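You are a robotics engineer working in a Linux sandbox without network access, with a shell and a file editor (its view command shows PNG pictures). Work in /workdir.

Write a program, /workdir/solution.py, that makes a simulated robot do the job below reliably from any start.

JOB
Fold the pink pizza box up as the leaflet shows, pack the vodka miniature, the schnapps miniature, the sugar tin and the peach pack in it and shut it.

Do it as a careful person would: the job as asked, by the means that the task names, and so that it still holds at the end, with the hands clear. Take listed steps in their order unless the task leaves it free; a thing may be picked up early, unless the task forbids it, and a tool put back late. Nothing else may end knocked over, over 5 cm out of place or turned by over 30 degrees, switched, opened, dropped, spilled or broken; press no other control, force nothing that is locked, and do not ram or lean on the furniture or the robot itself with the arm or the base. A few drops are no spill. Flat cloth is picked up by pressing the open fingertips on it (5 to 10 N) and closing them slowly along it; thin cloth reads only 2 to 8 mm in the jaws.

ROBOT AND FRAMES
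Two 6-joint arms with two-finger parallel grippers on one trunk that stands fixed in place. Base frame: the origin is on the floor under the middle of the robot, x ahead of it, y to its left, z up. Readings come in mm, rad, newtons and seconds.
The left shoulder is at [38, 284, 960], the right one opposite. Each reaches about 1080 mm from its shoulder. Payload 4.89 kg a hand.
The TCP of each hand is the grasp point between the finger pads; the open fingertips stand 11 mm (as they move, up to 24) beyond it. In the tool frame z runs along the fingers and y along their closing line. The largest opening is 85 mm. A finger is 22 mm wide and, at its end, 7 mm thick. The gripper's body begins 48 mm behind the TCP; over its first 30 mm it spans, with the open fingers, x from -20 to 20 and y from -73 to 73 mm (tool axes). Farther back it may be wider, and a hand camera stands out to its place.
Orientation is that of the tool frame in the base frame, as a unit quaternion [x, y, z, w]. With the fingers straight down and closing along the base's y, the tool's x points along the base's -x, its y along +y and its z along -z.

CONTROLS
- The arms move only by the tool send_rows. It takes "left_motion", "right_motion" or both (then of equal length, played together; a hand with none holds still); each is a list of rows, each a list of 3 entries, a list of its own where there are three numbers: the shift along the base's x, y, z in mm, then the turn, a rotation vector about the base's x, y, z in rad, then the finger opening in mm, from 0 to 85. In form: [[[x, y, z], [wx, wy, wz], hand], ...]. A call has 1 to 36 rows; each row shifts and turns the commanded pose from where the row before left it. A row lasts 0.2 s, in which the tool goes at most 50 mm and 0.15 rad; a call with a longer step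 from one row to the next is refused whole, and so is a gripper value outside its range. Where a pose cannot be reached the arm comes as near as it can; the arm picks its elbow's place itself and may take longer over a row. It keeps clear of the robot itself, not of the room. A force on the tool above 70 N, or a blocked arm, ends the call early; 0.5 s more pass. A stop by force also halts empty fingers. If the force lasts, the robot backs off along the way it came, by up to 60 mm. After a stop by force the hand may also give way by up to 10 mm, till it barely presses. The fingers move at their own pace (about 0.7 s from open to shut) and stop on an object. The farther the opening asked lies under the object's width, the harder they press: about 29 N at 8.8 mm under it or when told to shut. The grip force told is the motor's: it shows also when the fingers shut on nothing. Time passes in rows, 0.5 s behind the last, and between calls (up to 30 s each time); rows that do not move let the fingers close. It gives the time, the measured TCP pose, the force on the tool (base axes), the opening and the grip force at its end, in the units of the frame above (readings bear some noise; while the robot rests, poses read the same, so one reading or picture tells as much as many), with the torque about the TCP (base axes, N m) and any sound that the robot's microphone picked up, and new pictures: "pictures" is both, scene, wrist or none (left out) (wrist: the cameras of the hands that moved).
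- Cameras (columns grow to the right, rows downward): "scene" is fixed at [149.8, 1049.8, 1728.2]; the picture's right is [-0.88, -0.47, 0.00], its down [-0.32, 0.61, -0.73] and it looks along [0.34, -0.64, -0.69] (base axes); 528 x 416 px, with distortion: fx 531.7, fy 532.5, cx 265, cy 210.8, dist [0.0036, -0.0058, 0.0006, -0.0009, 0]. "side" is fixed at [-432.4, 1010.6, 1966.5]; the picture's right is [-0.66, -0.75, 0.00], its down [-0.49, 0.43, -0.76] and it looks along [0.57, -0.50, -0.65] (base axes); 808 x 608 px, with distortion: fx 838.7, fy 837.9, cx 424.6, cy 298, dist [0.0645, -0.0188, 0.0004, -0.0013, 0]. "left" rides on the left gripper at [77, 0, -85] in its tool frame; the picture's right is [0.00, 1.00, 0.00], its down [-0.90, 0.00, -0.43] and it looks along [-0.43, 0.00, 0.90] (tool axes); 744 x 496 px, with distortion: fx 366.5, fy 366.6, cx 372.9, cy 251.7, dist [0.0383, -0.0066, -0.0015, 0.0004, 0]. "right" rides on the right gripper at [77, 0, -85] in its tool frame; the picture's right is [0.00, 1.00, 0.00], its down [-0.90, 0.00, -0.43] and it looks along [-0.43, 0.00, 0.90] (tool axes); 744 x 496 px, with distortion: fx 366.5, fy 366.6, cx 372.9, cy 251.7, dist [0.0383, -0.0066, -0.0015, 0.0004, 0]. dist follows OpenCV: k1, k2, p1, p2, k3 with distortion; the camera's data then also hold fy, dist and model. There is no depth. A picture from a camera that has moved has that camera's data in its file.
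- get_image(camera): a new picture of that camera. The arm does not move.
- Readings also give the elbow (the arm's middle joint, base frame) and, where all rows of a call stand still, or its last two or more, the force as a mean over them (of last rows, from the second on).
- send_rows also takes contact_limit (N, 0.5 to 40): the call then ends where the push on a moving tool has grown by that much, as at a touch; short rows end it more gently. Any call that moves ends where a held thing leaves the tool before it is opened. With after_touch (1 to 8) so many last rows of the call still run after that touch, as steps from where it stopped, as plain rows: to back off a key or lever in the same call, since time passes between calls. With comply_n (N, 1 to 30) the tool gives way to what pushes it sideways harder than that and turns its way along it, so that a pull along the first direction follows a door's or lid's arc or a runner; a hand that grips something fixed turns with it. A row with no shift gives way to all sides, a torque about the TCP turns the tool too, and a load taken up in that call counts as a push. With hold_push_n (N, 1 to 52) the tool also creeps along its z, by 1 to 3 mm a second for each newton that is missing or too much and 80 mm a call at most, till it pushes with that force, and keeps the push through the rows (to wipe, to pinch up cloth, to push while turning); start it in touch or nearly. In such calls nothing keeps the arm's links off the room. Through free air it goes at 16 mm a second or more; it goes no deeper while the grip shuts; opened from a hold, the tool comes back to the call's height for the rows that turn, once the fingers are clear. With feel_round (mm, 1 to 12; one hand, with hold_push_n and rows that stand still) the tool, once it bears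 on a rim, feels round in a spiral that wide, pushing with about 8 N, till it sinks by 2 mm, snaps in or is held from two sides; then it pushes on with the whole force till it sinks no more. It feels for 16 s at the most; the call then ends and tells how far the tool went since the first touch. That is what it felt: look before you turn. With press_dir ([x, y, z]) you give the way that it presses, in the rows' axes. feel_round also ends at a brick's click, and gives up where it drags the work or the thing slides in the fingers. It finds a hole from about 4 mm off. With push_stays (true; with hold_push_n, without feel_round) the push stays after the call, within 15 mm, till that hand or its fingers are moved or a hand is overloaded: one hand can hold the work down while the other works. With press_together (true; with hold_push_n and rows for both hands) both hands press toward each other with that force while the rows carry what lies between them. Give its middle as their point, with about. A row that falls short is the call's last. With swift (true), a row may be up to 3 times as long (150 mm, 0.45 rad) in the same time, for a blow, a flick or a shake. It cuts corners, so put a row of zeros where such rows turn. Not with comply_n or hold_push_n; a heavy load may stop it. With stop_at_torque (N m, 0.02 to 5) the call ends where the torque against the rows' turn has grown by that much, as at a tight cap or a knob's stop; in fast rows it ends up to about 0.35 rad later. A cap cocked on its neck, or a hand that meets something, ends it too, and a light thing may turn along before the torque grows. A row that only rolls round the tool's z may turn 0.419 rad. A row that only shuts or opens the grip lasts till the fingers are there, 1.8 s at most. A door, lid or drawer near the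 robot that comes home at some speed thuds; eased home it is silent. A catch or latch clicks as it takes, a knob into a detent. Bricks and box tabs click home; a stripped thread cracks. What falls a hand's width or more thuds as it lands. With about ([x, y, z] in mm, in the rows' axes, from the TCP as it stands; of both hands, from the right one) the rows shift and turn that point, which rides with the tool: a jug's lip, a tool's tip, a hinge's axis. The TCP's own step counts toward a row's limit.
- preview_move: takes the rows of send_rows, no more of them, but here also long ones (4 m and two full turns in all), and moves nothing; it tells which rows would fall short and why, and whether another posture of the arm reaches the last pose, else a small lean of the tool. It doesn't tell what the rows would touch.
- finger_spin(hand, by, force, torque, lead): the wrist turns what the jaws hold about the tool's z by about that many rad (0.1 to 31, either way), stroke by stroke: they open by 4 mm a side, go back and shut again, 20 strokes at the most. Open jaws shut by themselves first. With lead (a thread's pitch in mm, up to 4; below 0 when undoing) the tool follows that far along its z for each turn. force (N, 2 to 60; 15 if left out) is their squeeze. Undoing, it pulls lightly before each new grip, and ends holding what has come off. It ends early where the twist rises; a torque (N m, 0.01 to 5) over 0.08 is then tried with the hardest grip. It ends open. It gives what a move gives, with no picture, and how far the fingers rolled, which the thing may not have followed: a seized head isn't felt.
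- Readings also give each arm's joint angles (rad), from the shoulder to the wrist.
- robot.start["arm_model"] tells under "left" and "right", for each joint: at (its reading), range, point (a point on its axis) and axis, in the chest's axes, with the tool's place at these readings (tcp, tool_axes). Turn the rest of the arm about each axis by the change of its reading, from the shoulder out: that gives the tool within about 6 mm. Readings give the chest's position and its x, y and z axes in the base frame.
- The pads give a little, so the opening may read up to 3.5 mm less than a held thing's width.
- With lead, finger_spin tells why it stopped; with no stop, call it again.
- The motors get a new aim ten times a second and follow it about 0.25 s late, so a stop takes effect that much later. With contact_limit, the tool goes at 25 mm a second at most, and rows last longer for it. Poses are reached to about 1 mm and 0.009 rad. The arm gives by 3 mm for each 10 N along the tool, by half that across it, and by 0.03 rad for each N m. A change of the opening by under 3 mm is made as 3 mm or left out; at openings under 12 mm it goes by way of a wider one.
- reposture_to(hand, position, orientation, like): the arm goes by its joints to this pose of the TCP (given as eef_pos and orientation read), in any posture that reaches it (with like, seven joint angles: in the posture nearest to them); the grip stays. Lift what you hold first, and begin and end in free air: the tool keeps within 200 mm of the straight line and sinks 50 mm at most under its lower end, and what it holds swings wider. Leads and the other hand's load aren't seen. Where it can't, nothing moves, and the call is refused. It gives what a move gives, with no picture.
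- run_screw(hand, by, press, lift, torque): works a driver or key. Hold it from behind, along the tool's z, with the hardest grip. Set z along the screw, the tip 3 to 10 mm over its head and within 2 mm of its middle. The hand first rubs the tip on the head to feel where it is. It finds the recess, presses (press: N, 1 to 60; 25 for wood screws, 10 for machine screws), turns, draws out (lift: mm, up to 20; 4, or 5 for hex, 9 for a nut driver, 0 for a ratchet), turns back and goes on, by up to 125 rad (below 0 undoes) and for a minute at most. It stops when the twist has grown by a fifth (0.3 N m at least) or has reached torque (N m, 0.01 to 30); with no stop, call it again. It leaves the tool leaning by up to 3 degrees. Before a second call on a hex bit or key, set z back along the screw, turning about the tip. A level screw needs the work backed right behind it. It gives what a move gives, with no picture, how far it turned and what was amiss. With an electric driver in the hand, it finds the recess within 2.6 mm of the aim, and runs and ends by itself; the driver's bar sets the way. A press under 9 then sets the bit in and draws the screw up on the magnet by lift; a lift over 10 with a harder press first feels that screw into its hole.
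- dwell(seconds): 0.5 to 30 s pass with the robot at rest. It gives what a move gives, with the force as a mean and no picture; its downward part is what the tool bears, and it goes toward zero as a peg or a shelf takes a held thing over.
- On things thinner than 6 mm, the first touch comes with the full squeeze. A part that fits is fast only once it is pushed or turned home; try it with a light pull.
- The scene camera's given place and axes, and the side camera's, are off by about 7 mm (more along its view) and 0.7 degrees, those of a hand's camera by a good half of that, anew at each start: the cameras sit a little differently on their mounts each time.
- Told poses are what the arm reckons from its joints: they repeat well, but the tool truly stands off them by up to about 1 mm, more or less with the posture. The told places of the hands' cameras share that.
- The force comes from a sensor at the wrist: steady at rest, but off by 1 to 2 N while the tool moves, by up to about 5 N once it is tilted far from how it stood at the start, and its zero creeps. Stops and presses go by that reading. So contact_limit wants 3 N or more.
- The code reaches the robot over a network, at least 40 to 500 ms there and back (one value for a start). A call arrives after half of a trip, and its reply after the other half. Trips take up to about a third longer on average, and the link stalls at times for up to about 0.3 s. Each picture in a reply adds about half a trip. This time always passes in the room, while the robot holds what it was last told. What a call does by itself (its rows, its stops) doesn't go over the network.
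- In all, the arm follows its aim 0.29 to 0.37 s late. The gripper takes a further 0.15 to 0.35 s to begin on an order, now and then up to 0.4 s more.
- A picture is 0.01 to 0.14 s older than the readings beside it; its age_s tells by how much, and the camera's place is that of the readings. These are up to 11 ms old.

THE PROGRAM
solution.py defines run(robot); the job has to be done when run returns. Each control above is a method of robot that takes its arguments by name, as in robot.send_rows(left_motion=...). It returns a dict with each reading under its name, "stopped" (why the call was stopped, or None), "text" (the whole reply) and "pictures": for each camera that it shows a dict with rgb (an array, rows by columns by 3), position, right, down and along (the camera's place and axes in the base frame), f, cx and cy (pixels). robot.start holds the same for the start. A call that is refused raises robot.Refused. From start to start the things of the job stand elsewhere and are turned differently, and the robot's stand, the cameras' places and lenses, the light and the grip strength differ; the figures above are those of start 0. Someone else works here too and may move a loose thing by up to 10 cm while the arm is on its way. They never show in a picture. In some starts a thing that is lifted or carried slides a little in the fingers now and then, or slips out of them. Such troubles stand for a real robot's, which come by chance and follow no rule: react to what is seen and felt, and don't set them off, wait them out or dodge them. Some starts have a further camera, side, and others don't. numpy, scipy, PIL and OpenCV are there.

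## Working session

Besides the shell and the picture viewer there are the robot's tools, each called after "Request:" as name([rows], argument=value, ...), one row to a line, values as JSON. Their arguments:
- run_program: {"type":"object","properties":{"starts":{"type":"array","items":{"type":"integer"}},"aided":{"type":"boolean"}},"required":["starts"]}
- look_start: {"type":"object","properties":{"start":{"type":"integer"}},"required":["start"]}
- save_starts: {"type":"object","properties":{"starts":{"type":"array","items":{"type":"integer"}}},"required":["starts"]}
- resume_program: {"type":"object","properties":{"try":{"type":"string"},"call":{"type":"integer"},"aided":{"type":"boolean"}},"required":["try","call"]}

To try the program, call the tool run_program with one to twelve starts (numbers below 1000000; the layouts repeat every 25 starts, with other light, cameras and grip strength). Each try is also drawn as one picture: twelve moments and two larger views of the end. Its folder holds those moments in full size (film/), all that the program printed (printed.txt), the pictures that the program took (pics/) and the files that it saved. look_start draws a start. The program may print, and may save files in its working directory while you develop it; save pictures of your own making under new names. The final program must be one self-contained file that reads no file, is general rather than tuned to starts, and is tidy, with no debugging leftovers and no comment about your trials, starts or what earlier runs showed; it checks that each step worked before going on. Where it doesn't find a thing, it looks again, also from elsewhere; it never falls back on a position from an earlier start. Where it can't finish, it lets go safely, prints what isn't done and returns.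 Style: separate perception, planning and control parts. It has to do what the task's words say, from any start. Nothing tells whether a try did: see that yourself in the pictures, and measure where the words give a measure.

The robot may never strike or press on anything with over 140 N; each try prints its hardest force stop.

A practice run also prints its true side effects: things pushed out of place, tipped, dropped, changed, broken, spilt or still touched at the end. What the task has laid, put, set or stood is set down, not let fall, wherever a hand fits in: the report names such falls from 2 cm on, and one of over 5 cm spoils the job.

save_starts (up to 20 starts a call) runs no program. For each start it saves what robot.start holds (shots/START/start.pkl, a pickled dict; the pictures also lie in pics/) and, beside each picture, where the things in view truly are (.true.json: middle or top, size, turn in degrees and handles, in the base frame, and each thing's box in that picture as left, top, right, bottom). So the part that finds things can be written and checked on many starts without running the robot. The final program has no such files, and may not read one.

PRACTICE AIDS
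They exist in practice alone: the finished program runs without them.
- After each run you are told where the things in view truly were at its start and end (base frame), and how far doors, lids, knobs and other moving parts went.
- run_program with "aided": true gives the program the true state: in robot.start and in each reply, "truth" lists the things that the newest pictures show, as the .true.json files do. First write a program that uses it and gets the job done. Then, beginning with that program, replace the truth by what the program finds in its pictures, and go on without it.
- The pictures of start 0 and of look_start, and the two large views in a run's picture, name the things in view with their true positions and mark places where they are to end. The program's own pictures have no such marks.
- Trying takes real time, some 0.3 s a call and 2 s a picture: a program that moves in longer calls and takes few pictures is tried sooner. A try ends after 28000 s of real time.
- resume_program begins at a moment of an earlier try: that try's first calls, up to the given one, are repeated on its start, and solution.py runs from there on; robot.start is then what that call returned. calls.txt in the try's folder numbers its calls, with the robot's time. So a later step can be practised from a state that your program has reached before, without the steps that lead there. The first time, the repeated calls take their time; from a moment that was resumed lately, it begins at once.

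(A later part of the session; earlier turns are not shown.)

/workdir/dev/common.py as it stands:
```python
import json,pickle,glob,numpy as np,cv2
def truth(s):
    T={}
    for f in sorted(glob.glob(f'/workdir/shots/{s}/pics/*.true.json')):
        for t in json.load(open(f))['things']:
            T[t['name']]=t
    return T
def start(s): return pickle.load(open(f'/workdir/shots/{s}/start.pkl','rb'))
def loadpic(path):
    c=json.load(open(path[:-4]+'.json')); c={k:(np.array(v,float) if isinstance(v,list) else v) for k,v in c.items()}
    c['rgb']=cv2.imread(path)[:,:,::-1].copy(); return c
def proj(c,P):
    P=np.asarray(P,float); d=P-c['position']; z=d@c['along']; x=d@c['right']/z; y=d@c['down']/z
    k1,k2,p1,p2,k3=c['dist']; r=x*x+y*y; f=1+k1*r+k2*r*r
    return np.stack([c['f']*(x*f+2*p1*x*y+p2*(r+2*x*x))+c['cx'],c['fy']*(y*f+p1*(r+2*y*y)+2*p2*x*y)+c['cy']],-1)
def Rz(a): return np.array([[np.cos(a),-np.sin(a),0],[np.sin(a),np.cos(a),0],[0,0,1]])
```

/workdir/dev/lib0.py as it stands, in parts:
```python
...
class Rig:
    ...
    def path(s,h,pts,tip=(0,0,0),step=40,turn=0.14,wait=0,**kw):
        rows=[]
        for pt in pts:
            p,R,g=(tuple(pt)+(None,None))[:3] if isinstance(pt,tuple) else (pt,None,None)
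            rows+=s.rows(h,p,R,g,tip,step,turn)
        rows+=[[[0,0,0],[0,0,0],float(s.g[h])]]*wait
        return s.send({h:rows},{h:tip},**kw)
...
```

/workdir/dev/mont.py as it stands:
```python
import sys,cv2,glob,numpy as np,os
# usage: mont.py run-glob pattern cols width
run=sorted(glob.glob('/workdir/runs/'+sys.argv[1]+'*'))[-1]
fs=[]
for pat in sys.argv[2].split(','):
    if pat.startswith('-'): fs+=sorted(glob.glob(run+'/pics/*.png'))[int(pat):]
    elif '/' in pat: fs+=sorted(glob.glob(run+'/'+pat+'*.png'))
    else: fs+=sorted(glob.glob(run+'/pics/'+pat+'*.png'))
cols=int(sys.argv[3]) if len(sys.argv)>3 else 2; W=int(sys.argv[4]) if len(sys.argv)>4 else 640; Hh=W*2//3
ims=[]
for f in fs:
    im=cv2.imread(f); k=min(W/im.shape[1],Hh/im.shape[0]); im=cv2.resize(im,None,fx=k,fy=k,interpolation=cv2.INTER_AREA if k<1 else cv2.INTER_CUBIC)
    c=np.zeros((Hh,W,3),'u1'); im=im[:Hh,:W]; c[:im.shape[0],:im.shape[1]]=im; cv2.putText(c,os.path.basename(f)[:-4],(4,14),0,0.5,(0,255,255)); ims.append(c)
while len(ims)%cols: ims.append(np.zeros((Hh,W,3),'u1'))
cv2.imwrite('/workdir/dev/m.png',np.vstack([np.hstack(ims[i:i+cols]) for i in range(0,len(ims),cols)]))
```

```bash
cd /workdir && for r in 023 024 025 026 030 031 032; do echo "#### $r"; awk '/^def run|^def front|^def shut/{p=1} p' runs/${r}_start0/solution.py; done; cat runs/032_start0/printed.txt | cut -c1-230
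```

```text
#### 023
def run(robot):
    g=Rig(robot)
    up(g,'left'); g.go('left',[110,100,130],ori(45,5,45),tip=SHUT,free=True)
    hold(g,'right',(0,-45),ori(270,22,270),f=30)
    ear(g,'left',1,1,ori(45,5,45),145,6)
    ear(g,'left',-1,1,ori(135,5,135),145,6)
    g.go('left',[120,240,130],ori(90),tip=SHUT,free=True)
    up(g,'right')
    hold(g,'right',(-55,230),ori(180,28,180),f=40)
    h,u,tip=lift(g,'left',(97,230),0,41,90,first=26)
    over2(g,'left',h,0,90,41,165,8)
    up(g,'right'); g.go('right',[-150,200,130],ori(270,5,180),tip=SHUT,free=True)
    hold(g,'left',(50,230),ori(0,25,0),f=40)
    h,u,tip=lift(g,'right',(-97,230),180,41,270,first=26)
    over2(g,'right',h,180,270,41,165,8)
    up(g,'left'); g.go('left',[0,370,130],ori(0,5,90),tip=SHUT,free=True)
    hold(g,'right',(0,175),ori(270,22,270),f=40)
    h,u,tip=lift(g,'left',(0,313.6),90,40.4,0,first=26)
    over2(g,'left',h,90,0,40.4,165,8)
#### 024
def run(robot):
    HIDE.extend('LS RS FW WT IW LFE RFE'.split())
    g=Rig(robot)
    h,u,tip=lift(g,'right',(-97,230),180,41,270,first=26)
    over2(g,'right',h,180,270,41,165,8)
    up(g,'left'); g.go('left',[0,370,130],ori(0,5,90),tip=SHUT,free=True)
    hold(g,'right',(0,175),ori(270,22,270),f=40)
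    h,u,tip=lift(g,'left',(0,313.6),90,40.4,0,first=26)
    over2(g,'left',h,90,0,40.4,165,8)
#### 025
def run(robot):
    HIDE.extend('LS RS FW WT IW LFE RFE'.split())
    g=Rig(robot)
    up(g,'right',120)
    hold(g,'right',(0,-20),ori(270,30,270),f=25)
    h='left'; tip=(0,0,23.9)
    g.path(h,[(V(0,311,100),ori(0,6,270),30),V(0,311,18)],tip=tip,free=True)
    g.go(h,g=0,tip=tip,wait=1,tag='grip')
    def G(t): return (lidpt(*split(t),170.5+0.1*t,16.5),ori(0,6+0.6*t,270))
    g.path(h,[G(t) for t in np.linspace(5,35,7)],tip=tip,tag='lift')
    g.path(h,[G(t) for t in np.linspace(40,62,5)],tip=tip,tag='lift')
    g.dwell(4)
    g.path(h,[G(t) for t in np.linspace(55,25,5)],tip=tip,tag='back')
    g.go(h,g=50,tip=tip,wait=1,tag='open')
    g.path(h,[G(25)[0]+V(0,-15,50),(V(0,345,170),ori(0,20,90),85)],tip=tip,free=True,tag='free')
    u=Y
    g.path(h,[tcp(ori(0,40,90),u,85,V(0,400,60)),tcp(ori(0,40,90),u,85,V(0,340,12)),tcp(ori(0,40,90),u,85,V(0,290,12))],free=True,tag='under')
    def P(t): return tcp(ori(0,np.interp(t,[40,100,150],[40,10,0]),90),u,np.interp(t,[110,160],[85,0]),lidpt(*split(t),150,-1.5))
    for a,b in((10,40),(45,75),(80,105),(110,120)):
        g.path(h,[P(t) for t in np.arange(a,b+1,5)],tag=f'lid{b}')
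    g.path('right',[V(0,-45,70),V(0,-170,120)],tip=SHUT,free=True,tag='away')
    for a,b in((125,140),(145,155),(160,165),(170,170),(175,175),(180,180),(181,181)):
        g.path(h,[P(t) for t in np.arange(a,b+1,5)],step=8,tag=f'lid{b}')
    g.dwell(10)
    g.path(h,[P(176)],step=8,tag='ease')
    g.path(h,[P(150)],tag='ease')
    g.dwell(3)
    g.pic('right');g.pic('left')
#### 026
def run(robot):
    HIDE.extend('LS RS FW WT IW LFE RFE'.split())
    g=Rig(robot); h='left'; u=Y
    def P(t): return tcp(ori(0,np.interp(t,[40,100,150],[25,10,0]),90),u,np.interp(t,[110,160],[85,0]),lidpt(*split(t),145,-1.5))
    g.path(h,[P(t) for t in (125,130)],tag='lid')
    g.dwell(5)
    g.path(h,[P(t) for t in np.arange(120,59,-10)],tag='back')
    g.path('right',[V(0,-45,70),V(0,-125,80),V(0,-125,25),V(0,-104,25)],tip=SHUT,free=True,tag='block')
    for a,b in((65,90),(95,120),(125,140),(145,155),(160,165),(170,170),(175,175),(179,179),(181,181)):
        o=g.path(h,[P(t) for t in np.arange(a,b+1,5)],step=20 if b<145 else 8,tag=f'lid{b}')
        if abs(o['left_force'][2])>15: break
    else:
        g.dwell(10)
        g.path(h,[P(177)],step=8,tag='ease')
    g.path(h,[P(150)],tag='ease')
    g.dwell(3)
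    g.pic('right');g.pic('left')
#### 030
def run(robot):
    HIDE.extend('FW WT IW LFE RFE LBE RBE'.split())
    g=Rig(robot); h='left'; u=Y
    def P(t): return tcp(ori(180,np.interp(t,[40,100,150],[30,10,0]),90),u,85,lidpt(*split(t),np.interp(t,[20,70],[168,145]),-1.5))
    for a,b in((55,90),(95,120),(125,130),(135,140),(145,150),(155,155),(160,160)):
        o=g.path(h,[P(t) for t in np.arange(a,b+1,5)],step=20 if b<125 else 8,tag=f'lid{b}',pictures='wrist' if b in(130,160) else None)
        if abs(o['left_force'][2])>15: return
    g.go('right',V(0,-125,20),ori(270,45,270),tip=SHUT,free=True)
    for t in (164,168,172,176,180):
        o=g.path(h,[P(t)],step=8,tag=f'lid{t}')
        if abs(o['left_force'][2])>15: return
    g.dwell(4)
    g.path(h,[P(178)],step=8,tag='ease')
    g.path(h,[P(170)],step=8,tag='ease')
    g.go(h,V(0,-60,200),tag='ease')
    g.dwell(3);g.dwell(10);g.dwell(30)
    g.pic('right');g.pic('left')
#### 031
def run(robot):
    HIDE.extend('WT IW LFE RFE LBE RBE'.split())
    g=Rig(robot)
    u=Y; R=ori(0,5,90); hh=V(0,313.6,0); r=29.4
    g.path('left',[tcp(R,u,24,arcpt(hh,u,a,r)) for a in np.linspace(95,135,6)],step=8,wait=2,tag='over')
    g.path('left',[tcp(R,u,24,arcpt(hh,u,a,r)) for a in (120,100,85,75,65)]+[tcp(R,u,24,hh+u*18+Z*110)],step=20,free=True,tag='released')
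    up(g,'right',120)
    hold(g,'right',(0,-20),ori(270,30,270),f=25)
    h='left'; tip=(0,0,23.9)
    g.path(h,[(V(0,313,100),ori(90),30),(V(0,315,100),ori(180,3,270),30),V(0,315,18)],tip=tip,free=True)
    g.go(h,g=0,tip=tip,wait=1,tag='grip')
    def G(t): return (lidpt(*split(t),174+0.05*t,16.5),ori(180,3+0.7*t,270))
    g.path(h,[G(t) for t in np.linspace(5,66,12)],tip=tip,tag='lift')
    g.path(h,[G(t) for t in np.linspace(55,27,5)],tip=tip,tag='back')
    g.go(h,g=50,tip=tip,wait=1,tag='open')
    g.path(h,[G(25)[0]+V(0,-15,50),tcp(ori(180,20,90),u,85,V(0,340,160))[:1]+(ori(180,20,90),85)],tip=tip,free=True,tag='free')
    g.path(h,[tcp(ori(180,30,90),u,85,V(0,330,100)),tcp(ori(180,30,90),u,85,V(0,300,50))],free=True,tag='under')
    def P(t): return tcp(ori(180,np.interp(t,[40,100,150],[30,10,0]),90),u,85,lidpt(*split(t),np.interp(t,[20,70],[168,145]),np.interp(t,[20,60],[-25,-1.5])))
    g.path(h,[P(t) for t in np.arange(25,121,5)],tag=f'lid')
    g.path(h,[P(t) for t in np.arange(110,49,-10)],tag='back')
    up(g,'right',120)
    hold(g,'right',(-90,-96),ori(270,26,240),f=15,z=49)
    shut(g)
def shut(g):
    h='left'; u=Y
    def P(t,w=85): return tcp(ori(180,np.interp(t,[40,100,150],[30,10,-12]),90),u,w,V(30,0,0)+lidpt(*split(t),np.interp(t,[50,100,140],[150,140,122]),-1.5))
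    for a,b in((55,120),(125,140),(145,155),(160,160)):
        o=g.path(h,[P(t) for t in np.arange(a,b+1,5)],step=20 if b<125 else 8,tag=f'lid{b}')
        if abs(o['left_force'][2])>15: return
    g.path(h,[P(161,w) for w in np.linspace(82,50,9)],wait=2,tag='tuck',pictures='wrist')
    for t in (164,167,170):
        o=g.path(h,[P(t,50)],step=4,tag=f'lid{t}')
        if abs(o['left_force'][2])>15: return
    g.path(h,[P(170,w) for w in np.linspace(54,85,6)],wait=2,tag='open',pictures='wrist')
    for t in (174,178,180,182,184):
        o=g.path(h,[P(t)],step=4,tag=f'lid{t}')
        if abs(o['left_force'][2])>15: break
    g.dwell(2)
    g.path(h,[P(178)],step=4,tag='ease')
    g.path(h,[P(170)],step=8,tag='ease')
    g.go(h,V(30,-60,200),tag='ease')
    g.dwell(3);g.dwell(10);g.dwell(30)
    g.pic('right');g.pic('left')
#### 032
def run(robot):
    HIDE.extend('WT IW LFE RFE LBE RBE'.split())
    g=Rig(robot)
    u=Y
    h='left'; tip=(0,0,23.9)
    g.path(h,[(V(0,313,100),ori(90),30),(V(0,322,100),ori(180,10,90),56),V(0,319,18)],tip=tip,free=True)
    g.go(h,g=0,tip=tip,wait=1,tag='grip')
    def G(t): return (lidpt(*split(t),177+0.03*t,16.5),ori(180,-10+0.75*t,270))
    g.path(h,[G(t) for t in np.linspace(5,66,12)],tip=tip,tag='lift')
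    g.path(h,[G(t) for t in np.linspace(55,27,5)],tip=tip,tag='back')
    g.go(h,g=50,tip=tip,wait=1,tag='open')
    g.path(h,[G(25)[0]+V(0,-15,50),tcp(ori(180,20,90),u,85,V(0,340,160))[:1]+(ori(180,20,90),85)],tip=tip,free=True,tag='free')
    g.path(h,[tcp(ori(180,30,90),u,85,V(0,330,100)),tcp(ori(180,30,90),u,85,V(0,300,50))],free=True,tag='under')
    def P(t): return tcp(ori(180,np.interp(t,[40,100,150],[30,10,0]),90),u,85,lidpt(*split(t),np.interp(t,[20,70],[168,145]),np.interp(t,[20,60],[-25,-1.5])))
    g.path(h,[P(t) for t in np.arange(25,121,5)],tag=f'lid')
    g.path(h,[P(t) for t in np.arange(110,49,-10)],tag='back')
    up(g,'right',120)
    hold(g,'right',(-90,-96),ori(270,26,240),f=15,z=49)
    shut(g)
def shut(g):
    h='left'; u=Y
    def P(t,w=85): return tcp(ori(180,np.interp(t,[40,100,150],[30,10,-12]),90),u,w,V(30,0,0)+lidpt(*split(t),np.interp(t,[50,100,140],[150,140,122]),-1.5))
    for a,b in((55,120),(125,140),(145,155),(160,160)):
        o=g.path(h,[P(t) for t in np.arange(a,b+1,5)],step=20 if b<125 else 8,tag=f'lid{b}')
        if abs(o['left_force'][2])>15: return
    g.path(h,[P(161,w) for w in np.linspace(82,50,9)],wait=2,tag='tuck',pictures='wrist')
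    for t in (164,167,170):
        o=g.path(h,[P(t,50)],step=4,tag=f'lid{t}')
        if abs(o['left_force'][2])>15: return
    g.path(h,[P(170,w) for w in np.linspace(54,85,6)],wait=2,tag='open',pictures='wrist')
    for t in (174,178,180,182,184):
        o=g.path(h,[P(t)],step=4,tag=f'lid{t}')
        if abs(o['left_force'][2])>15: break
    g.dwell(2)
    g.path(h,[P(178)],step=4,tag='ease')
    g.path(h,[P(170)],step=8,tag='ease')
    g.go(h,V(30,-60,200),tag='ease')
    g.dwell(3);g.dwell(10);g.dwell(30)
    g.pic('right');g.pic('left')
2 t=439.0 grip L [  0.1 317.4  19.1] e[ 0.3 -1.7  0.8] g3.3/23.8 FL [-0.5 -7.8  0.8] FR [-3.5  3.7 24.9] box [-0. -0.  1.] 0 t0 LS=90.4 RS=90.0 LW=94.2 RW=96.7 FL=78.3
3 t=442.1 lift L [ -0.3 183.9 210. ] e[-0.3  1.6  2. ] g2.7/23.8 FL [-0.6  3.9  3.7] FR [-3.1  4.4 24.5] box [-0. -0.  1.] 0 t0 LS=90.2 RS=89.3 BW=49.4 LID=16.0 LW=94.2 RW=96.7 FL=64.9
4 t=444.0 back L [  0.6 290.4 110.4] e[0.6 0.6 0.7] g2.7/24.1 FL [2.3 0.6 0.6] FR [-2.9  2.5 24.7] box [-0. -0.  1.] 0 t0 LS=90.2 RS=89.3 BW=19.9 LID=5.3 LW=94.2 RW=96.7 FL=75.1
5 t=445.9 open L [ -0.3 290.9 110.1] e[-0.3  1.   0.5] g50.4/0.0 FL [-0.4  0.1  0.1] FR [-2.5  3.1 24.2] box [-0. -0.  1.] 0 t0 LS=90.2 RS=89.3 BW=14.0 LID=2.6 LW=94.2 RW=96.7 FL=67.7
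6 t=447.8 free L [  0.  303.8 184.8] e[0.  0.1 0.2] g85.2/0.0 FL [ 0.3 -0.7  0.7] FR [-2.7  2.7 24.2] box [-0. -0.  1.] 0 t0 LS=90.2 RS=89.3 BW=14.0 LID=2.6 LW=94.2 RW=96.7 FL=67.7
7 t=449.2 under L [ -0.4 269.2  80.6] e[-0.3  0.5  0.1] g85.2/0.0 FL [ 0.5 -0.2  1.7] FR [-3.   3.5 24.8] box [-0. -0.  1.] 0 t0 LS=90.2 RS=89.3 BW=14.0 LID=2.6 LW=94.2 RW=96.7 FL=67.7
8 t=453.9 lid L [  0.1 -20.8 192.8] e[0.1 0.1 0.9] g85.2/0.2 FL [0.5 0.9 0.6] FR [-2.3  3.2 24.6] box [-0. -0.  1.] 0 t0 LS=90.1 RS=89.2 BW=90.5 LID=28.7 LW=94.2 RW=96.7 FL=67.6
9 t=456.2 back L [ -0.4 204.5 170.8] e[-0.4  0.2  0.7] g85.2/0.1 FL [ 0.2 -0.8  1. ] FR [-0.6  2.6 24.2] box [ 1. -1.  1.] 0 t0 LS=90.1 RS=89.2 BW=38.2 LID=9.8 LW=94.2 RW=96.7 FL=67.6
10 t=457.5 up R [ -3.2 -19.  106.9] e[-0.5 -0.5 -0.1] g0.0/23.2 FL [ 0.6 -0.8  1.1] FR [ 0.   1.6 -1.7] box [ 1. -1.  1.] 0 t0 LS=90.1 RS=89.2 BW=38.1 LID=9.7 LW=94.2 RW=96.7 FL=67.6
13 t=462.2 hold R [-89.8 -97.   49.8] e[ 0.3 -0.9  8.1] g0.0/19.0 FL [ 0.8 -1.3 -0.1] FR [-2.1  0.6 16.1] box [-0. -0.  2.] 0 t0 LS=90.1 RS=89.2 BW=38.1 LID=9.7 LW=94.2 RW=96.7 FL=67.6
14 t=463.7 hold R [-89.8 -97.1  49.9] e[ 0.9 -0.6  7.1] g0.0/23.4 FL [ 0.9 -1.6 -0.2] FR [-0.4  2.4 14.1] box [-0. -0.  2.] 0 t0 LS=90.1 RS=89.2 BW=38.1 LID=9.7 LW=94.2 RW=96.7 FL=67.6
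15 t=467.4 lid120 L [ 29.9 -14.7 177. ] e[-0.1  0.2  0.7] g85.2/0.2 FL [0.8 0.6 1.4] FR [ 0.   3.1 14. ] box [ 1. -1.  2.] -1 t0 LS=90.1 RS=89.2 BW=90.5 LID=28.2 LW=94.2 RW=96.7 FL=67.6
16 t=469.7 lid140 L [ 30.4 -44.4 135.4] e[0.4 0.1 0.4] g85.2/0.8 FL [-1.3  0.8  1.1] FR [-0.5  1.9 14.2] box [ 1. -1.  2.] -1 t0 LS=90.1 RS=89.2 BW=90.5 LID=48.3 LW=94.2 RW=96.7 FL=67.6
17 t=471.6 lid155 L [ 30.1 -62.3 105.5] e[ 0.1 -0.1  0.5] g85.2/0.5 FL [-0.4  0.7  1.7] FR [-1.1  0.4 14.2] box [ 1. -2.  2.] -1 t0 LS=90.1 RS=89.2 BW=90.5 LID=63.4 LW=94.2 RW=96.7 FL=67.6
18 t=472.6 lid160 L [ 30.1 -66.1  95.6] e[0.1 0.2 0.4] g85.2/0.4 FL [-0.8  0.5  0.9] FR [-1.5  0.5 14.3] box [ 1. -2.  2.] -1 t0 LS=90.1 RS=89.2 BW=90.5 LID=68.5 LW=94.2 RW=96.7 FL=67.6
   TEXT ['stopped in row 11 (left hand): the held thing left the tool; the commanded pose is now the measured one']
19 t=475.2 tuck! L [ 30.1 -53.3 107.7] e[0. 0. 0.] g50.4/1.1 FL [-1.6 -2.3  1.1] FR [-1.7  0.8 16.1] box [ 1. -1.  1.] -1 t0 LS=90.1 RS=89.2 FW=89.5 BW=85.4 LID=75.3 LW=94.2 RW=96.7 FL=102.3
20 t=476.4 lid164 L [ 30.  -54.6 101.6] e[-0.  -0.4  0.8] g50.7/1.9 FL [-0.6 -2.7  2.8] FR [-1.3  0.8 16.1] box [ 1. -1.  1.] 0 t0 LS=90.1 RS=89.2 FW=89.5 BW=85.8 LID=77.7 LW=93.8 RW=96.3 FL=100.9
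21 t=477.5 lid167 L [ 30.4 -55.8  95.3] e[ 0.4 -0.   0.7] g50.7/2.1 FL [-0.5 -2.9  2.1] FR [-1.3  0.8 16.4] box [ 1. -1.  1.] 0 t0 LS=90.1 RS=89.2 FW=89.5 BW=86.2 LID=80.3 LW=93.6 RW=96.0 FL=99.8
22 t=478.6 lid170 L [ 30.1 -57.4  88.7] e[ 0.1 -0.2  0.3] g50.7/2.7 FL [-1.5 -1.1  1.8] FR [-1.3  0.6 16.3] box [-0. -0.  1.] 0 t0 LS=90.1 RS=89.2 FW=89.5 BW=86.5 LID=83.0 LW=93.6 RW=95.9 FL=97.2
23 t=480.9 open L [ 30.3 -71.5  75. ] e[0.3 0.6 0.2] g85.2/0.0 FL [-0.2  0.8  0.9] FR [-1.2  0.8 16.1] box [-0. -0.  2.] 0 t0 LS=90.1 RS=89.2 FW=89.5 BW=86.6 LID=83.0 LW=93.6 RW=95.9 FL=91.3
24 t=482.2 lid174 L [ 30.3 -73.3  66.9] e[0.3 0.2 0.5] g85.2/0.0 FL [-0.4  0.4  1.9] FR [-1.1  0.6 15.9] box [-0. -0.  2.] 0 t0 LS=90.1 RS=89.1 FW=89.5 BW=86.9 LID=86.6 LW=93.6 RW=95.9 FL=90.7
25 t=483.6 lid178 L [ 30.2 -74.   58.1] e[0.2 0.1 0.2] g85.2/0.0 FL [0.1 0.1 1.4] FR [-1.3  0.6 16.1] box [-0. -0.  2.] 0 t0 LS=90.1 RS=89.1 FW=89.5 BW=87.3 LID=90.4 LW=93.6 RW=95.9 FL=88.8
26 t=484.7 lid180 L [ 30.8 -74.   54.1] e[0.8 0.3 0.5] g85.2/0.0 FL [-1.1  0.1  1.5] FR [-1.   0.7 16. ] box [-0. -0.  2.] 0 t0 LS=90.1 RS=89.2 FW=89.5 BW=87.4 LID=92.1 LW=93.6 RW=95.9 FL=87.5
27 t=486.7 lid182 L [ 29.4 -73.6  49.8] e[-0.6  0.6  0.5] g85.2/0.1 FL [ 0.1 -0.4  1.6] FR [-1.1  0.8 16. ] box [-0. -0.  2.] 0 t0 LS=90.1 RS=89.5 FW=89.5 BW=87.6 LID=94.1 LW=93.6 RW=95.9 FL=85.7
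28 t=487.8 lid184 L [ 29.5 -73.6  47.9] e[-0.5  0.5  2.8] g85.2/0.3 FL [ 0.4 -0.6  7.5] FR [-0.9  0.6 15.6] box [-0. -0.  1.] 0 t0 LS=90.1 RS=89.6 FW=89.5 BW=87.6 LID=94.6 LW=93.6 RW=95.9 FL=85.2
29 t=490.3 dwell FL [ 0.4 -0.7  7.7] FR [-0.7  0.7 15.8] box [-0. -0.  1.] 0 t0 LS=90.1 RS=89.6 FW=89.5 BW=87.6 LID=94.6 LW=93.6 RW=95.9 FL=85.2
30 t=491.8 ease L [ 29.3 -73.   57.6] e[-0.7  1.1 -0.3] g85.2/0.0 FL [-0.8 -0.1 -0.4] FR [-1.1  0.8 15.9] box [-0. -0.  2.] 0 t0 LS=90.1 RS=89.6 FW=89.5 BW=87.6 LID=94.6 LW=93.6 RW=95.9 FL=85.2
31 t=493.1 ease L [ 29.3 -71.   74.2] e[-0.7  1.2 -0.6] g85.2/0.0 FL [-0.6 -0.8 -0.1] FR [-1.2  0.5 15.6] box [-0. -0.  2.] 0 t0 LS=90.1 RS=89.6 FW=89.5 BW=87.6 LID=94.6 LW=93.6 RW=95.9 FL=85.2
32 t=494.6 ease L [ 29.6 -59.3 200. ] e[-0.4  0.7  0. ] g85.2/0.1 FL [-0.6 -0.5 -0.2] FR [ 2.3  1.4 15.2] box [-0. -0.  2.] 0 t0 LS=90.1 RS=89.6 FW=89.5 BW=87.6 LID=94.6 LW=93.6 RW=95.9 FL=85.2
33 t=498.2 dwell FL [-0.7 -0.6  0. ] FR [ 1.6  2.1 15.3] box [-0. -0.  2.] 0 t0 LS=90.1 RS=89.6 FW=89.5 BW=87.6 LID=94.6 LW=93.6 RW=95.9 FL=85.2
34 t=508.8 dwell FL [-0.9 -0.6  0.1] FR [ 1.3  1.3 15.5] box [-0. -0.  2.] 0 t0 LS=90.1 RS=89.6 FW=89.5 BW=87.6 LID=94.6 LW=93.6 RW=95.9 FL=85.2
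35 t=539.3 dwell FL [-0.8 -0.6  0.4] FR [-1.2  0.8 16.1] box [-0. -0.  2.] 0 t0 LS=90.1 RS=89.6 FW=89.5 BW=87.6 LID=94.6 LW=93.6 RW=95.9 FL=85.2
```

View /workdir/start0/pics/000_side.png

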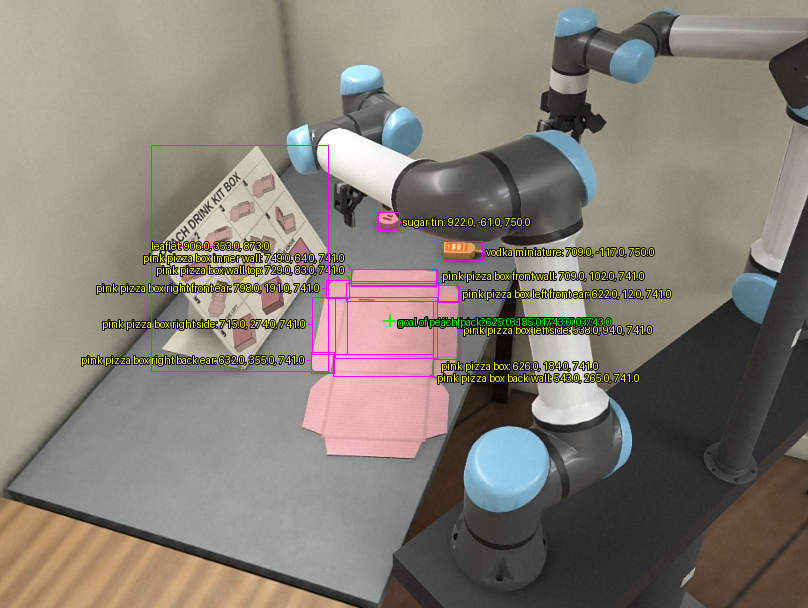

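```bash
cd /workdir && ls pics runs/003_start18/pics runs/004_start4/pics runs/005_start0/pics runs/006_start0/pics | grep -v json | head -80; python3 -c "
import sys; sys.path.insert(0,'dev')
from common import *
s=start(0); print(s['arm_model']); print(s.keys()); T=truth(0)
for k in ('pink pizza box','vodka miniature','leaflet','pink pizza box back wall','sugar tin'): print(T[k])
print(list(T))"; cut -c1-200 runs/022_start0/printed.txt; cut -c1-200 runs/021_start0/printed.txt; cut -c1-200 runs/019_start0/printed.txt
```

```text
pics:

runs/003_start18/pics:
000_left.png
000_right.png
000_scene.png
000_side.png

runs/004_start4/pics:
000_left.png
000_right.png
000_scene.png
000_side.png
001_left.png
002_left.png
003_left.png
005_left.png
006_left.png
008_left.png
008_scene.png
009_left.png
010_left.png
011_left.png
013_left.png
014_left.png
015_left.png
017_left.png
018_left.png
019_left.png
021_left.png
022_left.png
023_left.png

runs/005_start0/pics:
000_left.png
000_right.png
000_scene.png
000_side.png
021_left.png
021_scene.png
036_side.png
037_left.png
038_right.png

runs/006_start0/pics:
000_left.png
000_right.png
000_scene.png
000_side.png
028_left.png
029_side.png
{'left': {'at': [0.16214, 0.39567, 0.0, 1.41756, 1.81357, 1.57062, 0.16284], 'range': [[-2.96706, 2.96706], [-1.65806, 1.95477], [0.0, 0.0], [0.03491, 2.86234], [-1.15192, 4.76475], [-2.96706, 2.96706], [-3.05433, 3.05433]], 'point': [[60.0, 420.0, 0.0], [37.7, 283.8, 0.0], [37.7, 283.8, 0.0], [220.6, 386.7, 392.2], [596.1, 325.2, 298.0], [575.6, 199.9, 298.0], [674.3, 183.7, 198.1]], 'axis': [[0.0, 0.0, -1.0], [0.1614, 0.9869, 0.0], [0.0, 0.0, 0.0], [0.1614, 0.9869, 0.0], [-0.1614, -0.9869, 0.0], [0.9869, -0.1614, 0.0003], [-0.0003, 0.0003, 1.0]], 'slides': [False, False, False, False, False, False,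 False], 'tcp': [674.4, 183.7, 56.0], 'tool_axes': [[-1.0, -0.0008, -0.0003], [-0.0008, 1.0, -0.0003], [0.0003, -0.0003, -1.0]]}, 'right': {'at': [0.1021, 0.05358, 0.0, 1.76174, 1.81479, 1.57027, 0.10367], 'range': [[-2.96706, 2.96706], [-1.65806, 1.95477], [0.0, 0.0], [0.03491, 2.86234], [-1.15192, 4.76475], [-2.96706, 2.96706], [-3.05433, 3.05433]], 'point': [[60.0, -420.0, 0.0], [45.9, -282.7, 0.0], [45.9, -282.7, 0.0], [81.9, -410.7, 424.4], [460.3, -372.0, 329.5], [447.3, -245.6, 329.5], [546.8, -235.4, 229.4]], 'axis': [[0.0, 0.0, 1.0], [-0.1019, 0.9948, 0.0], [0.0, 0.0, 0.0], [-0.1019, 0.9948, 0.0], [0.1019, -0.9948, 0.0], [-0.9948, -0.1019, 0.0005], [-0.0005, 0.0004, -1.0]], 'slides': [False, False, False, False, False, False, False], 'tcp': [546.7, -235.3, 87.4], 'tool_axes': [[-1.0, 0.0016, 0.0005], [0.0016, 1.0, 0.0004], [-0.0005, 0.0004, -1.0]]}}
dict_keys(['stopped', 'text', 'time_s', 'left_eef_pos', 'left_orientation', 'left_force', 'left_ft_torque', 'left_grip_width', 'left_finger_force', 'left_joint angles', 'left_elbow', 'right_eef_pos', 'right_orientation', 'right_force', 'right_ft_torque', 'right_grip_width', 'right_finger_force', 'right_joint angles', 'right_elbow', 'chest position', 'chest axes', 'pictures', 'arm_model'])
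{'name': 'pink pizza box', 'centre': [626.0, 184.0, 741.0], 'size': [203.0, 183.0, 3.0], 'yaw': 46.0, 'tilt': 0, 'foot_top_z': [740.0, 743.0], 'box': [335, 297, 437, 358]}
{'name': 'vodka miniature', 'centre': [709.0, -117.0, 750.0], 'size': [44.0, 94.0, 21.0], 'yaw': 136.0, 'tilt': 0, 'foot_top_z': [740.0, 761.0], 'box': [443, 241, 482, 260]}
{'name': 'leaflet', 'centre': [906.0, 353.0, 873.0], 'size': [420.0, 193.0, 265.0], 'yaw': -60.0, 'tilt': 0, 'foot_top_z': [740.0, 1005.0], 'box': [151, 145, 328, 371]}
{'name': 'pink pizza box back wall', 'centre': [543.0, 265.0, 741.0], 'moves': 'turns', 'axis': [0.7, 0.71, 0.0], 'pivot': [561.0, 248.0, 741.0], 'now': -0.0, 'shut_open': [90.0, 0.0], 'box': [333, 354, 433, 376]}
{'name': 'sugar tin', 'centre': [922.0, -61.0, 750.0], 'size': [53.0, 53.0, 20.0], 'yaw': -158.0, 'tilt': 0, 'foot_top_z': [740.0, 760.0], 'box': [378, 212, 399, 230]}
['pink pizza box', 'vodka miniature', 'pink pizza box inside', 'schnapps miniature', 'sugar tin', 'peach pack', 'pink pizza box front wall', 'pink pizza box right side', 'pink pizza box wall top', 'pink pizza box right front ear', 'pink pizza box inner wall', 'pink pizza box back wall', 'pink pizza box left side', 'pink pizza box right back ear', 'pink pizza box left front ear', 'leaflet']
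1 t=240.9 low R [  0.4 -77.9  41. ] e[ 0.4 -0.4  2.7] g32.1/2.3 FL [ 0.1  0.9 35.8] FR [-0.2 -0.5  4.8] box [-0. -0.  1.] -0 t0 LS=90.5 RS=90.0 LFE=90.0 RFE=90.0 LBE=-29.5 RBE=-26.7 FW=90.5 WT=98.0 IW
2 t=242.2 low R [  0.3 -79.7  38.7] e[ 0.3 -0.2  3.1] g27.9/2.4 FL [ 0.4  1.  35.8] FR [0.4 0.4 4.7] box [-0. -0.  1.] -0 t0 LS=90.5 RS=90.0 LFE=90.0 RFE=90.0 LBE=-29.5 RBE=-26.7 FW=90.5 WT=98.1 IW=53
3 t=243.9 low R [  0.5 -81.2  38.1] e[0.5 0.3 2.2] g24.9/4.7 FL [ 0.3  0.8 35.8] FR [0.6 1.7 3.9] box [-0. -0.  1.] -0 t0 LS=90.5 RS=90.0 LFE=89.8 RFE=89.8 LBE=-29.5 RBE=-26.7 FW=90.3 WT=97.9 IW=58.7
4 t=245.2 low R [  0.3 -82.5  38. ] e[0.3 1.  1. ] g23.1/12.4 FL [ 0.1  0.9 36. ] FR [3.1 2.  1.6] box [-0. -0.  1.] -0 t0 LS=90.5 RS=90.0 LFE=89.6 RFE=89.5 LBE=-29.5 RBE=-26.7 FW=88.8 WT=96.8 IW=62.2
5 t=247.0 low R [  0.3 -83.3  38.1] e[ 0.3  1.2 -0. ] g22.5/16.7 FL [-0.1  0.6 35.9] FR [ 3.3  4.  -0.2] box [-0. -0.  1.] -0 t0 LS=90.5 RS=90.0 LFE=89.6 RFE=89.5 LBE=-29.5 RBE=-26.7 FW=88.8 WT=93.3 I
6 t=248.1 pinch R [  0.1 -84.1  38. ] e[ 0.1 -0.1  0. ] g20.7/24.1 FL [-0.6  0.7 36.2] FR [ 3.3 -0.  -0.1] box [-0. -0.  1.] -0 t0 LS=90.5 RS=90.0 LFE=89.6 RFE=89.5 LBE=-29.5 RBE=-26.7 FW=88.7 WT=87.9
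7 t=249.8 pinch R [ -0.  -85.8  38.8] e[-0.   0.2 -0.2] g17.7/25.6 FL [-0.4  0.4 36.1] FR [ 3.  -0.2 -0.3] box [-0. -0.  1.] -0 t0 LS=90.5 RS=90.0 LFE=89.6 RFE=89.5 LBE=-29.5 RBE=-26.7 FW=88.8 WT=79.4
8 t=250.9 pinch R [ -0.  -86.6  38.8] e[-0.   1.4 -0.2] g16.5/21.6 FL [-0.4  0.4 36. ] FR [ 0.9  2.5 -0.3] box [-0. -0.  1.] -0 t0 LS=90.5 RS=90.0 LFE=89.6 RFE=89.6 LBE=-29.5 RBE=-26.7 FW=88.9 WT=76.0
9 t=252.0 down R [ -0.  -86.7  38.6] e[-0.   1.3  4.6] g15.6/19.9 FL [ 0.1 -0.1 35.5] FR [1.9 3.4 8.3] box [-0. -0.  1.] -0 t0 LS=90.5 RS=90.0 LFE=89.6 RFE=89.6 LBE=-29.5 RBE=-26.7 FW=89.0 WT=74.8 IW=
   TEXT ['heard: click, click']
10 t=254.5 open R [ -0.2 -86.8  38.3] e[-0.2  1.2  4.3] g29.7/0.1 FL [-0.1  0.4 36.1] FR [-0.4 -0.2 -0.1] box [-0. -0.  1.] -0 t0 LS=90.5 RS=90.0 LFE=89.6 RFE=89.6 LBE=-29.5 RBE=-26.7 FW=89.5 WT=80.5 
11 t=255.8 up R [ -1.1 -87.4 129.6] e[-0.8  0.5 -0.3] g29.7/0.1 FL [ 0.1  0.1 35.5] FR [-0.7 -0.3 -0.5] box [-0. -0.  1.] -0 t0 LS=90.5 RS=90.0 LFE=89.6 RFE=89.6 LBE=-29.5 RBE=-26.7 FW=89.5 WT=80.5 IW
1 t=227.9 behind R [   0.8 -175.9   94.9] e[ 0.6  0.1 -0.1] g48.3 FL [ 0.3  1.8 36.5] FR [-0.4 -0.2  0. ] box [-0. -0.  1.] -0 t0 LS=90.6 RS=90.0 LFE=87.6 RFE=87.1 LBE=-29.5 RBE=-26.7 FW=48.9 WT=57.8 
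2 t=230.8 push R [  -0.  -116.4   99.1] e[-0.  -0.4  0. ] g48.3 FL [ 0.4  1.1 36. ] FR [-0.  -1.1  0. ] box [-0. -0.  1.] -0 t0 LS=90.5 RS=89.6 LFE=88.3 RFE=87.9 LBE=-29.5 RBE=-26.7 FW=63.4 WT=62.6 IW
3 t=232.9 push R [  0.3 -80.5  86.7] e[ 0.3 -0.5  0.6] g48.3 FL [-0.3  1.6 36.3] FR [-0.9 -1.6  0.9] box [-0. -0.  1.] -0 t0 LS=90.5 RS=89.6 LFE=89.2 RFE=89.0 LBE=-29.5 RBE=-26.7 FW=80.7 WT=75.0 IW=10
4 t=234.2 push R [  0.8 -71.9  73.5] e[0.8 0.1 0.4] g48.3 FL [ 0.4  1.2 36.2] FR [-0.9 -1.1  1.2] box [-0. -0.  1.] -0 t0 LS=90.5 RS=89.6 LFE=89.4 RFE=89.3 LBE=-29.5 RBE=-26.7 FW=85.8 WT=84.1 IW=12.0
   TEXT ['stopped in row 6 (right hand): the held thing left the tool; the commanded pose is now the measured one']
5 t=235.8 roll25! R [  0.2 -72.6  58.2] e[0. 0. 0.] g41.7 FL [ 0.2  1.2 36. ] FR [-0.9 -0.7  1.5] box [-0. -0.  1.] -0 t0 LS=90.5 RS=90.0 LFE=90.0 RFE=90.0 LBE=-29.5 RBE=-26.7 FW=90.5 WT=96.5 IW=17.4
6 t=237.5 roll45 R [  1.  -76.4  52. ] e[ 1.  -0.3  3.7] g33.9 FL [ 0.4  1.1 35.7] FR [-0.6 -0.8  7.4] box [-0. -0.  1.] -0 t0 LS=90.5 RS=90.0 LFE=90.0 RFE=90.0 LBE=-29.5 RBE=-26.7 FW=90.5 WT=98.5 IW=
7 t=239.2 roll60 R [  0.9 -79.8  47.4] e[ 0.9 -0.   3.6] g27.3 FL [ 0.2  1.1 35.9] FR [-0.8  0.1  6.8] box [-0. -0.  1.] -0 t0 LS=90.5 RS=90.0 LFE=90.0 RFE=90.0 LBE=-29.5 RBE=-26.7 FW=90.5 WT=98.3 IW=
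8 t=241.3 roll70 R [  1.  -82.5  44.9] e[1. 0. 3.] g22.5 FL [ 0.3  0.8 35.6] FR [-0.9  0.2  5.6] box [-0. -0.  1.] -0 t0 LS=90.5 RS=90.0 LFE=90.0 RFE=90.0 LBE=-29.5 RBE=-26.7 FW=90.5 WT=98.2 IW=57.3
9 t=243.4 roll80 R [  0.8 -84.   44.8] e[0.8 1.4 3.9] g20.7 FL [ 0.4  0.9 35.9] FR [1.5 3.3 6.3] box [-0. -0.  1.] -0 t0 LS=90.5 RS=90.0 LFE=89.6 RFE=89.6 LBE=-29.5 RBE=-26.7 FW=88.9 WT=97.0 IW=61.8
10 t=244.8 pinch R [  0.8 -84.4  44.9] e[0.8 1.  4. ] g20.1 FL [ 0.2  0.6 35.7] FR [1.9 3.7 6.5] box [-0. -0.  1.] -0 t0 LS=90.5 RS=90.0 LFE=89.6 RFE=89.5 LBE=-29.5 RBE=-26.7 FW=88.8 WT=94.8 IW=65.1
11 t=245.9 pinch R [  0.9 -84.5  44.9] e[0.9 0.9 4. ] g20.1 FL [ 0.4  0.6 35.6] FR [1.3 3.1 5.7] box [-0. -0.  1.] -0 t0 LS=90.5 RS=90.0 LFE=89.6 RFE=89.5 LBE=-29.5 RBE=-26.7 FW=88.8 WT=94.4 IW=65.7
12 t=247.9 open R [  1.2 -84.3  45.1] e[1.2 1.1 4.2] g30.0 FL [ 0.3  0.7 35.9] FR [-0.4  1.8  2.2] box [-0. -0.  1.] -0 t0 LS=90.5 RS=90.0 LFE=89.5 RFE=89.5 LBE=-29.5 RBE=-26.7 FW=88.4 WT=92.9 IW=57.8
13 t=249.2 up R [ -0.  -85.6 130.1] e[-0.  -0.1  0.1] g29.7 FL [ 0.6  0.7 35.2] FR [-0.4 -0.1 -0.4] box [-0. -0.  1.] -0 t0 LS=90.5 RS=89.9 LFE=87.7 RFE=87.3 LBE=-29.5 RBE=-26.7 FW=51.8 WT=58.1 IW=35.
1 t=156.8 first R [  -0.2 -178.3   40.4] e[0. 0. 0.] g85.5 FL [-0.3  3.  36.5] FR [ 0.2 -8.7  2.4] box [-1.  1.  1.] -0 t0 LS=91.7 RS=90.4 LFE=83.0 RFE=83.0 LBE=-29.5 RBE=-26.8 FW=2.2 WT=26.5 IW=16.1
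2 t=158.1 in R [  -0.1 -174.3   42.2] e[ 0.1 -1.   1.8] g85.5 FL [-0.3  2.6 36.2] FR [ -0.3 -10.3   5.3] box [-1.  1.  1.] -0 t0 LS=91.7 RS=90.4 LFE=83.0 RFE=83.0 LBE=-29.5 RBE=-26.8 WT=34.1 IW=16.4
3 t=159.4 in R [  -0.1 -170.8   45. ] e[ 0.  -2.5  4.6] g85.5 FL [-0.3  3.3 36.1] FR [ -3.1 -12.6  10.9] box [-1.  1.  1.] -0 t0 LS=91.7 RS=90.4 LFE=83.0 RFE=83.0 LBE=-29.5 RBE=-26.8 WT=37.6 IW=17.9
4 t=160.5 in R [  -0.1 -158.7   37.4] e[ 0.1  4.6 -2.9] g85.2 FL [ 0.  2. 35.] FR [ 0.2 -0.6 -1.5] box [0. 2. 1.] -0 t0 LS=91.1 RS=90.4 LFE=83.0 RFE=83.0 LBE=-29.5 RBE=-26.8 FW=7.9 WT=36.9 IW=16.7
5 t=161.8 in R [   0.2 -153.9   37.2] e[ 0.3  4.4 -3.2] g85.2 FL [-0.5  3.5 36.6] FR [-0.5 -3.6 -1.4] box [0. 2. 1.] -0 t0 LS=90.8 RS=90.4 LFE=83.0 RFE=83.0 LBE=-29.5 RBE=-26.8 FW=11.9 WT=36.6 IW=16.3
6 t=163.1 in R [   0.2 -149.5   38.1] e[ 0.4  3.8 -2.3] g85.5 FL [-0.6  3.  36.5] FR [ 0.4 -5.1 -0.5] box [0. 2. 1.] -0 t0 LS=90.7 RS=90.4 LFE=83.0 RFE=83.0 LBE=-29.5 RBE=-26.8 FW=12.8 WT=41.9 IW=17.5
7 t=164.4 in R [   0.3 -145.3   38.3] e[ 0.4  3.  -2.1] g85.5 FL [-0.6  3.4 37. ] FR [ 0.3 -5.8  0.8] box [0. 2. 1.] -0 t0 LS=90.7 RS=90.4 LFE=83.0 RFE=83.0 LBE=-29.5 RBE=-26.7 FW=12.9 WT=48.9 IW=19.1
8 t=166.1 raise R [  -0.3 -105.    82.1] e[-0.3  5.2 -3.3] g85.2 FL [-0.3  3.  36.4] FR [-1.3 -1.5 -2.7] box [0. 2. 1.] -0 t0 LS=88.9 RS=88.6 LFE=83.6 RFE=83.1 LBE=-29.5 RBE=-26.7 FW=31.5 WT=36.9 IW=1
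9 t=167.8 raise R [  0.1 -87.5  91.8] e[ 0.1  5.5 -2.6] g85.2 FL [-0.3  3.  36.6] FR [ 1.1 -1.6 -1. ] box [0. 2. 1.] -0 t0 LS=87.9 RS=87.5 LFE=84.7 RFE=84.3 LBE=-29.5 RBE=-26.7 FW=45.0 WT=35.6 IW=13.5
10 t=170.7 raise R [  0.3 -94.7 108.4] e[ 0.3  5.4 -2.3] g20.1 FL [-0.8  2.9 36.5] FR [-1.  -1.7  0.7] box [0. 2. 1.] -0 t0 LS=87.1 RS=86.5 LFE=86.4 RFE=86.1 LBE=-29.5 RBE=-26.7 FW=61.2 WT=36.0 IW=14.
11 t=172.1 raise R [  0.6 -79.3 111.7] e[ 0.6  5.8 -2.6] g20.1 FL [-0.3  2.8 36.3] FR [-0.4 -1.8  0. ] box [0. 2. 1.] -0 t0 LS=87.0 RS=86.4 LFE=87.5 RFE=87.3 LBE=-29.5 RBE=-26.7 FW=71.0 WT=35.8 IW=14.
12 t=174.0 roll R [  0.6 -60.3 108.2] e[ 0.6  5.8 -1.9] g19.5 FL [-0.3  2.8 36. ] FR [ 0.6 -0.9  2.3] box [0. 2. 1.] -0 t0 LS=87.0 RS=86.4 LFE=88.9 RFE=88.8 LBE=-29.5 RBE=-26.7 FW=83.4 WT=37.1 IW=14.2
13 t=175.9 roll R [  0.  -44.9  94.9] e[ 0.   5.6 -1.7] g20.1 FL [-0.5  2.8 36.4] FR [-0.1 -1.9  3.2] box [0. 2. 1.] -0 t0 LS=87.3 RS=86.4 LFE=90.8 RFE=91.9 LBE=-29.5 RBE=-26.7 FW=90.6 WT=48.0 IW=19.3
14 t=177.8 roll R [  0.1 -38.5  78.7] e[ 0.1  6.  -1.7] g20.1 FL [-0.3  2.8 36.3] FR [-0.4 -2.   3.7] box [0. 2. 1.] -0 t0 LS=88.1 RS=87.3 LFE=90.8? RFE=93.8 LBE=-29.5 RBE=-26.7 FW=90.6 WT=70.7 IW=20.
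```

```bash
cd /workdir && python3 dev/mont.py 004 001,002,003,005 2 744
```

```text
(no output)
```

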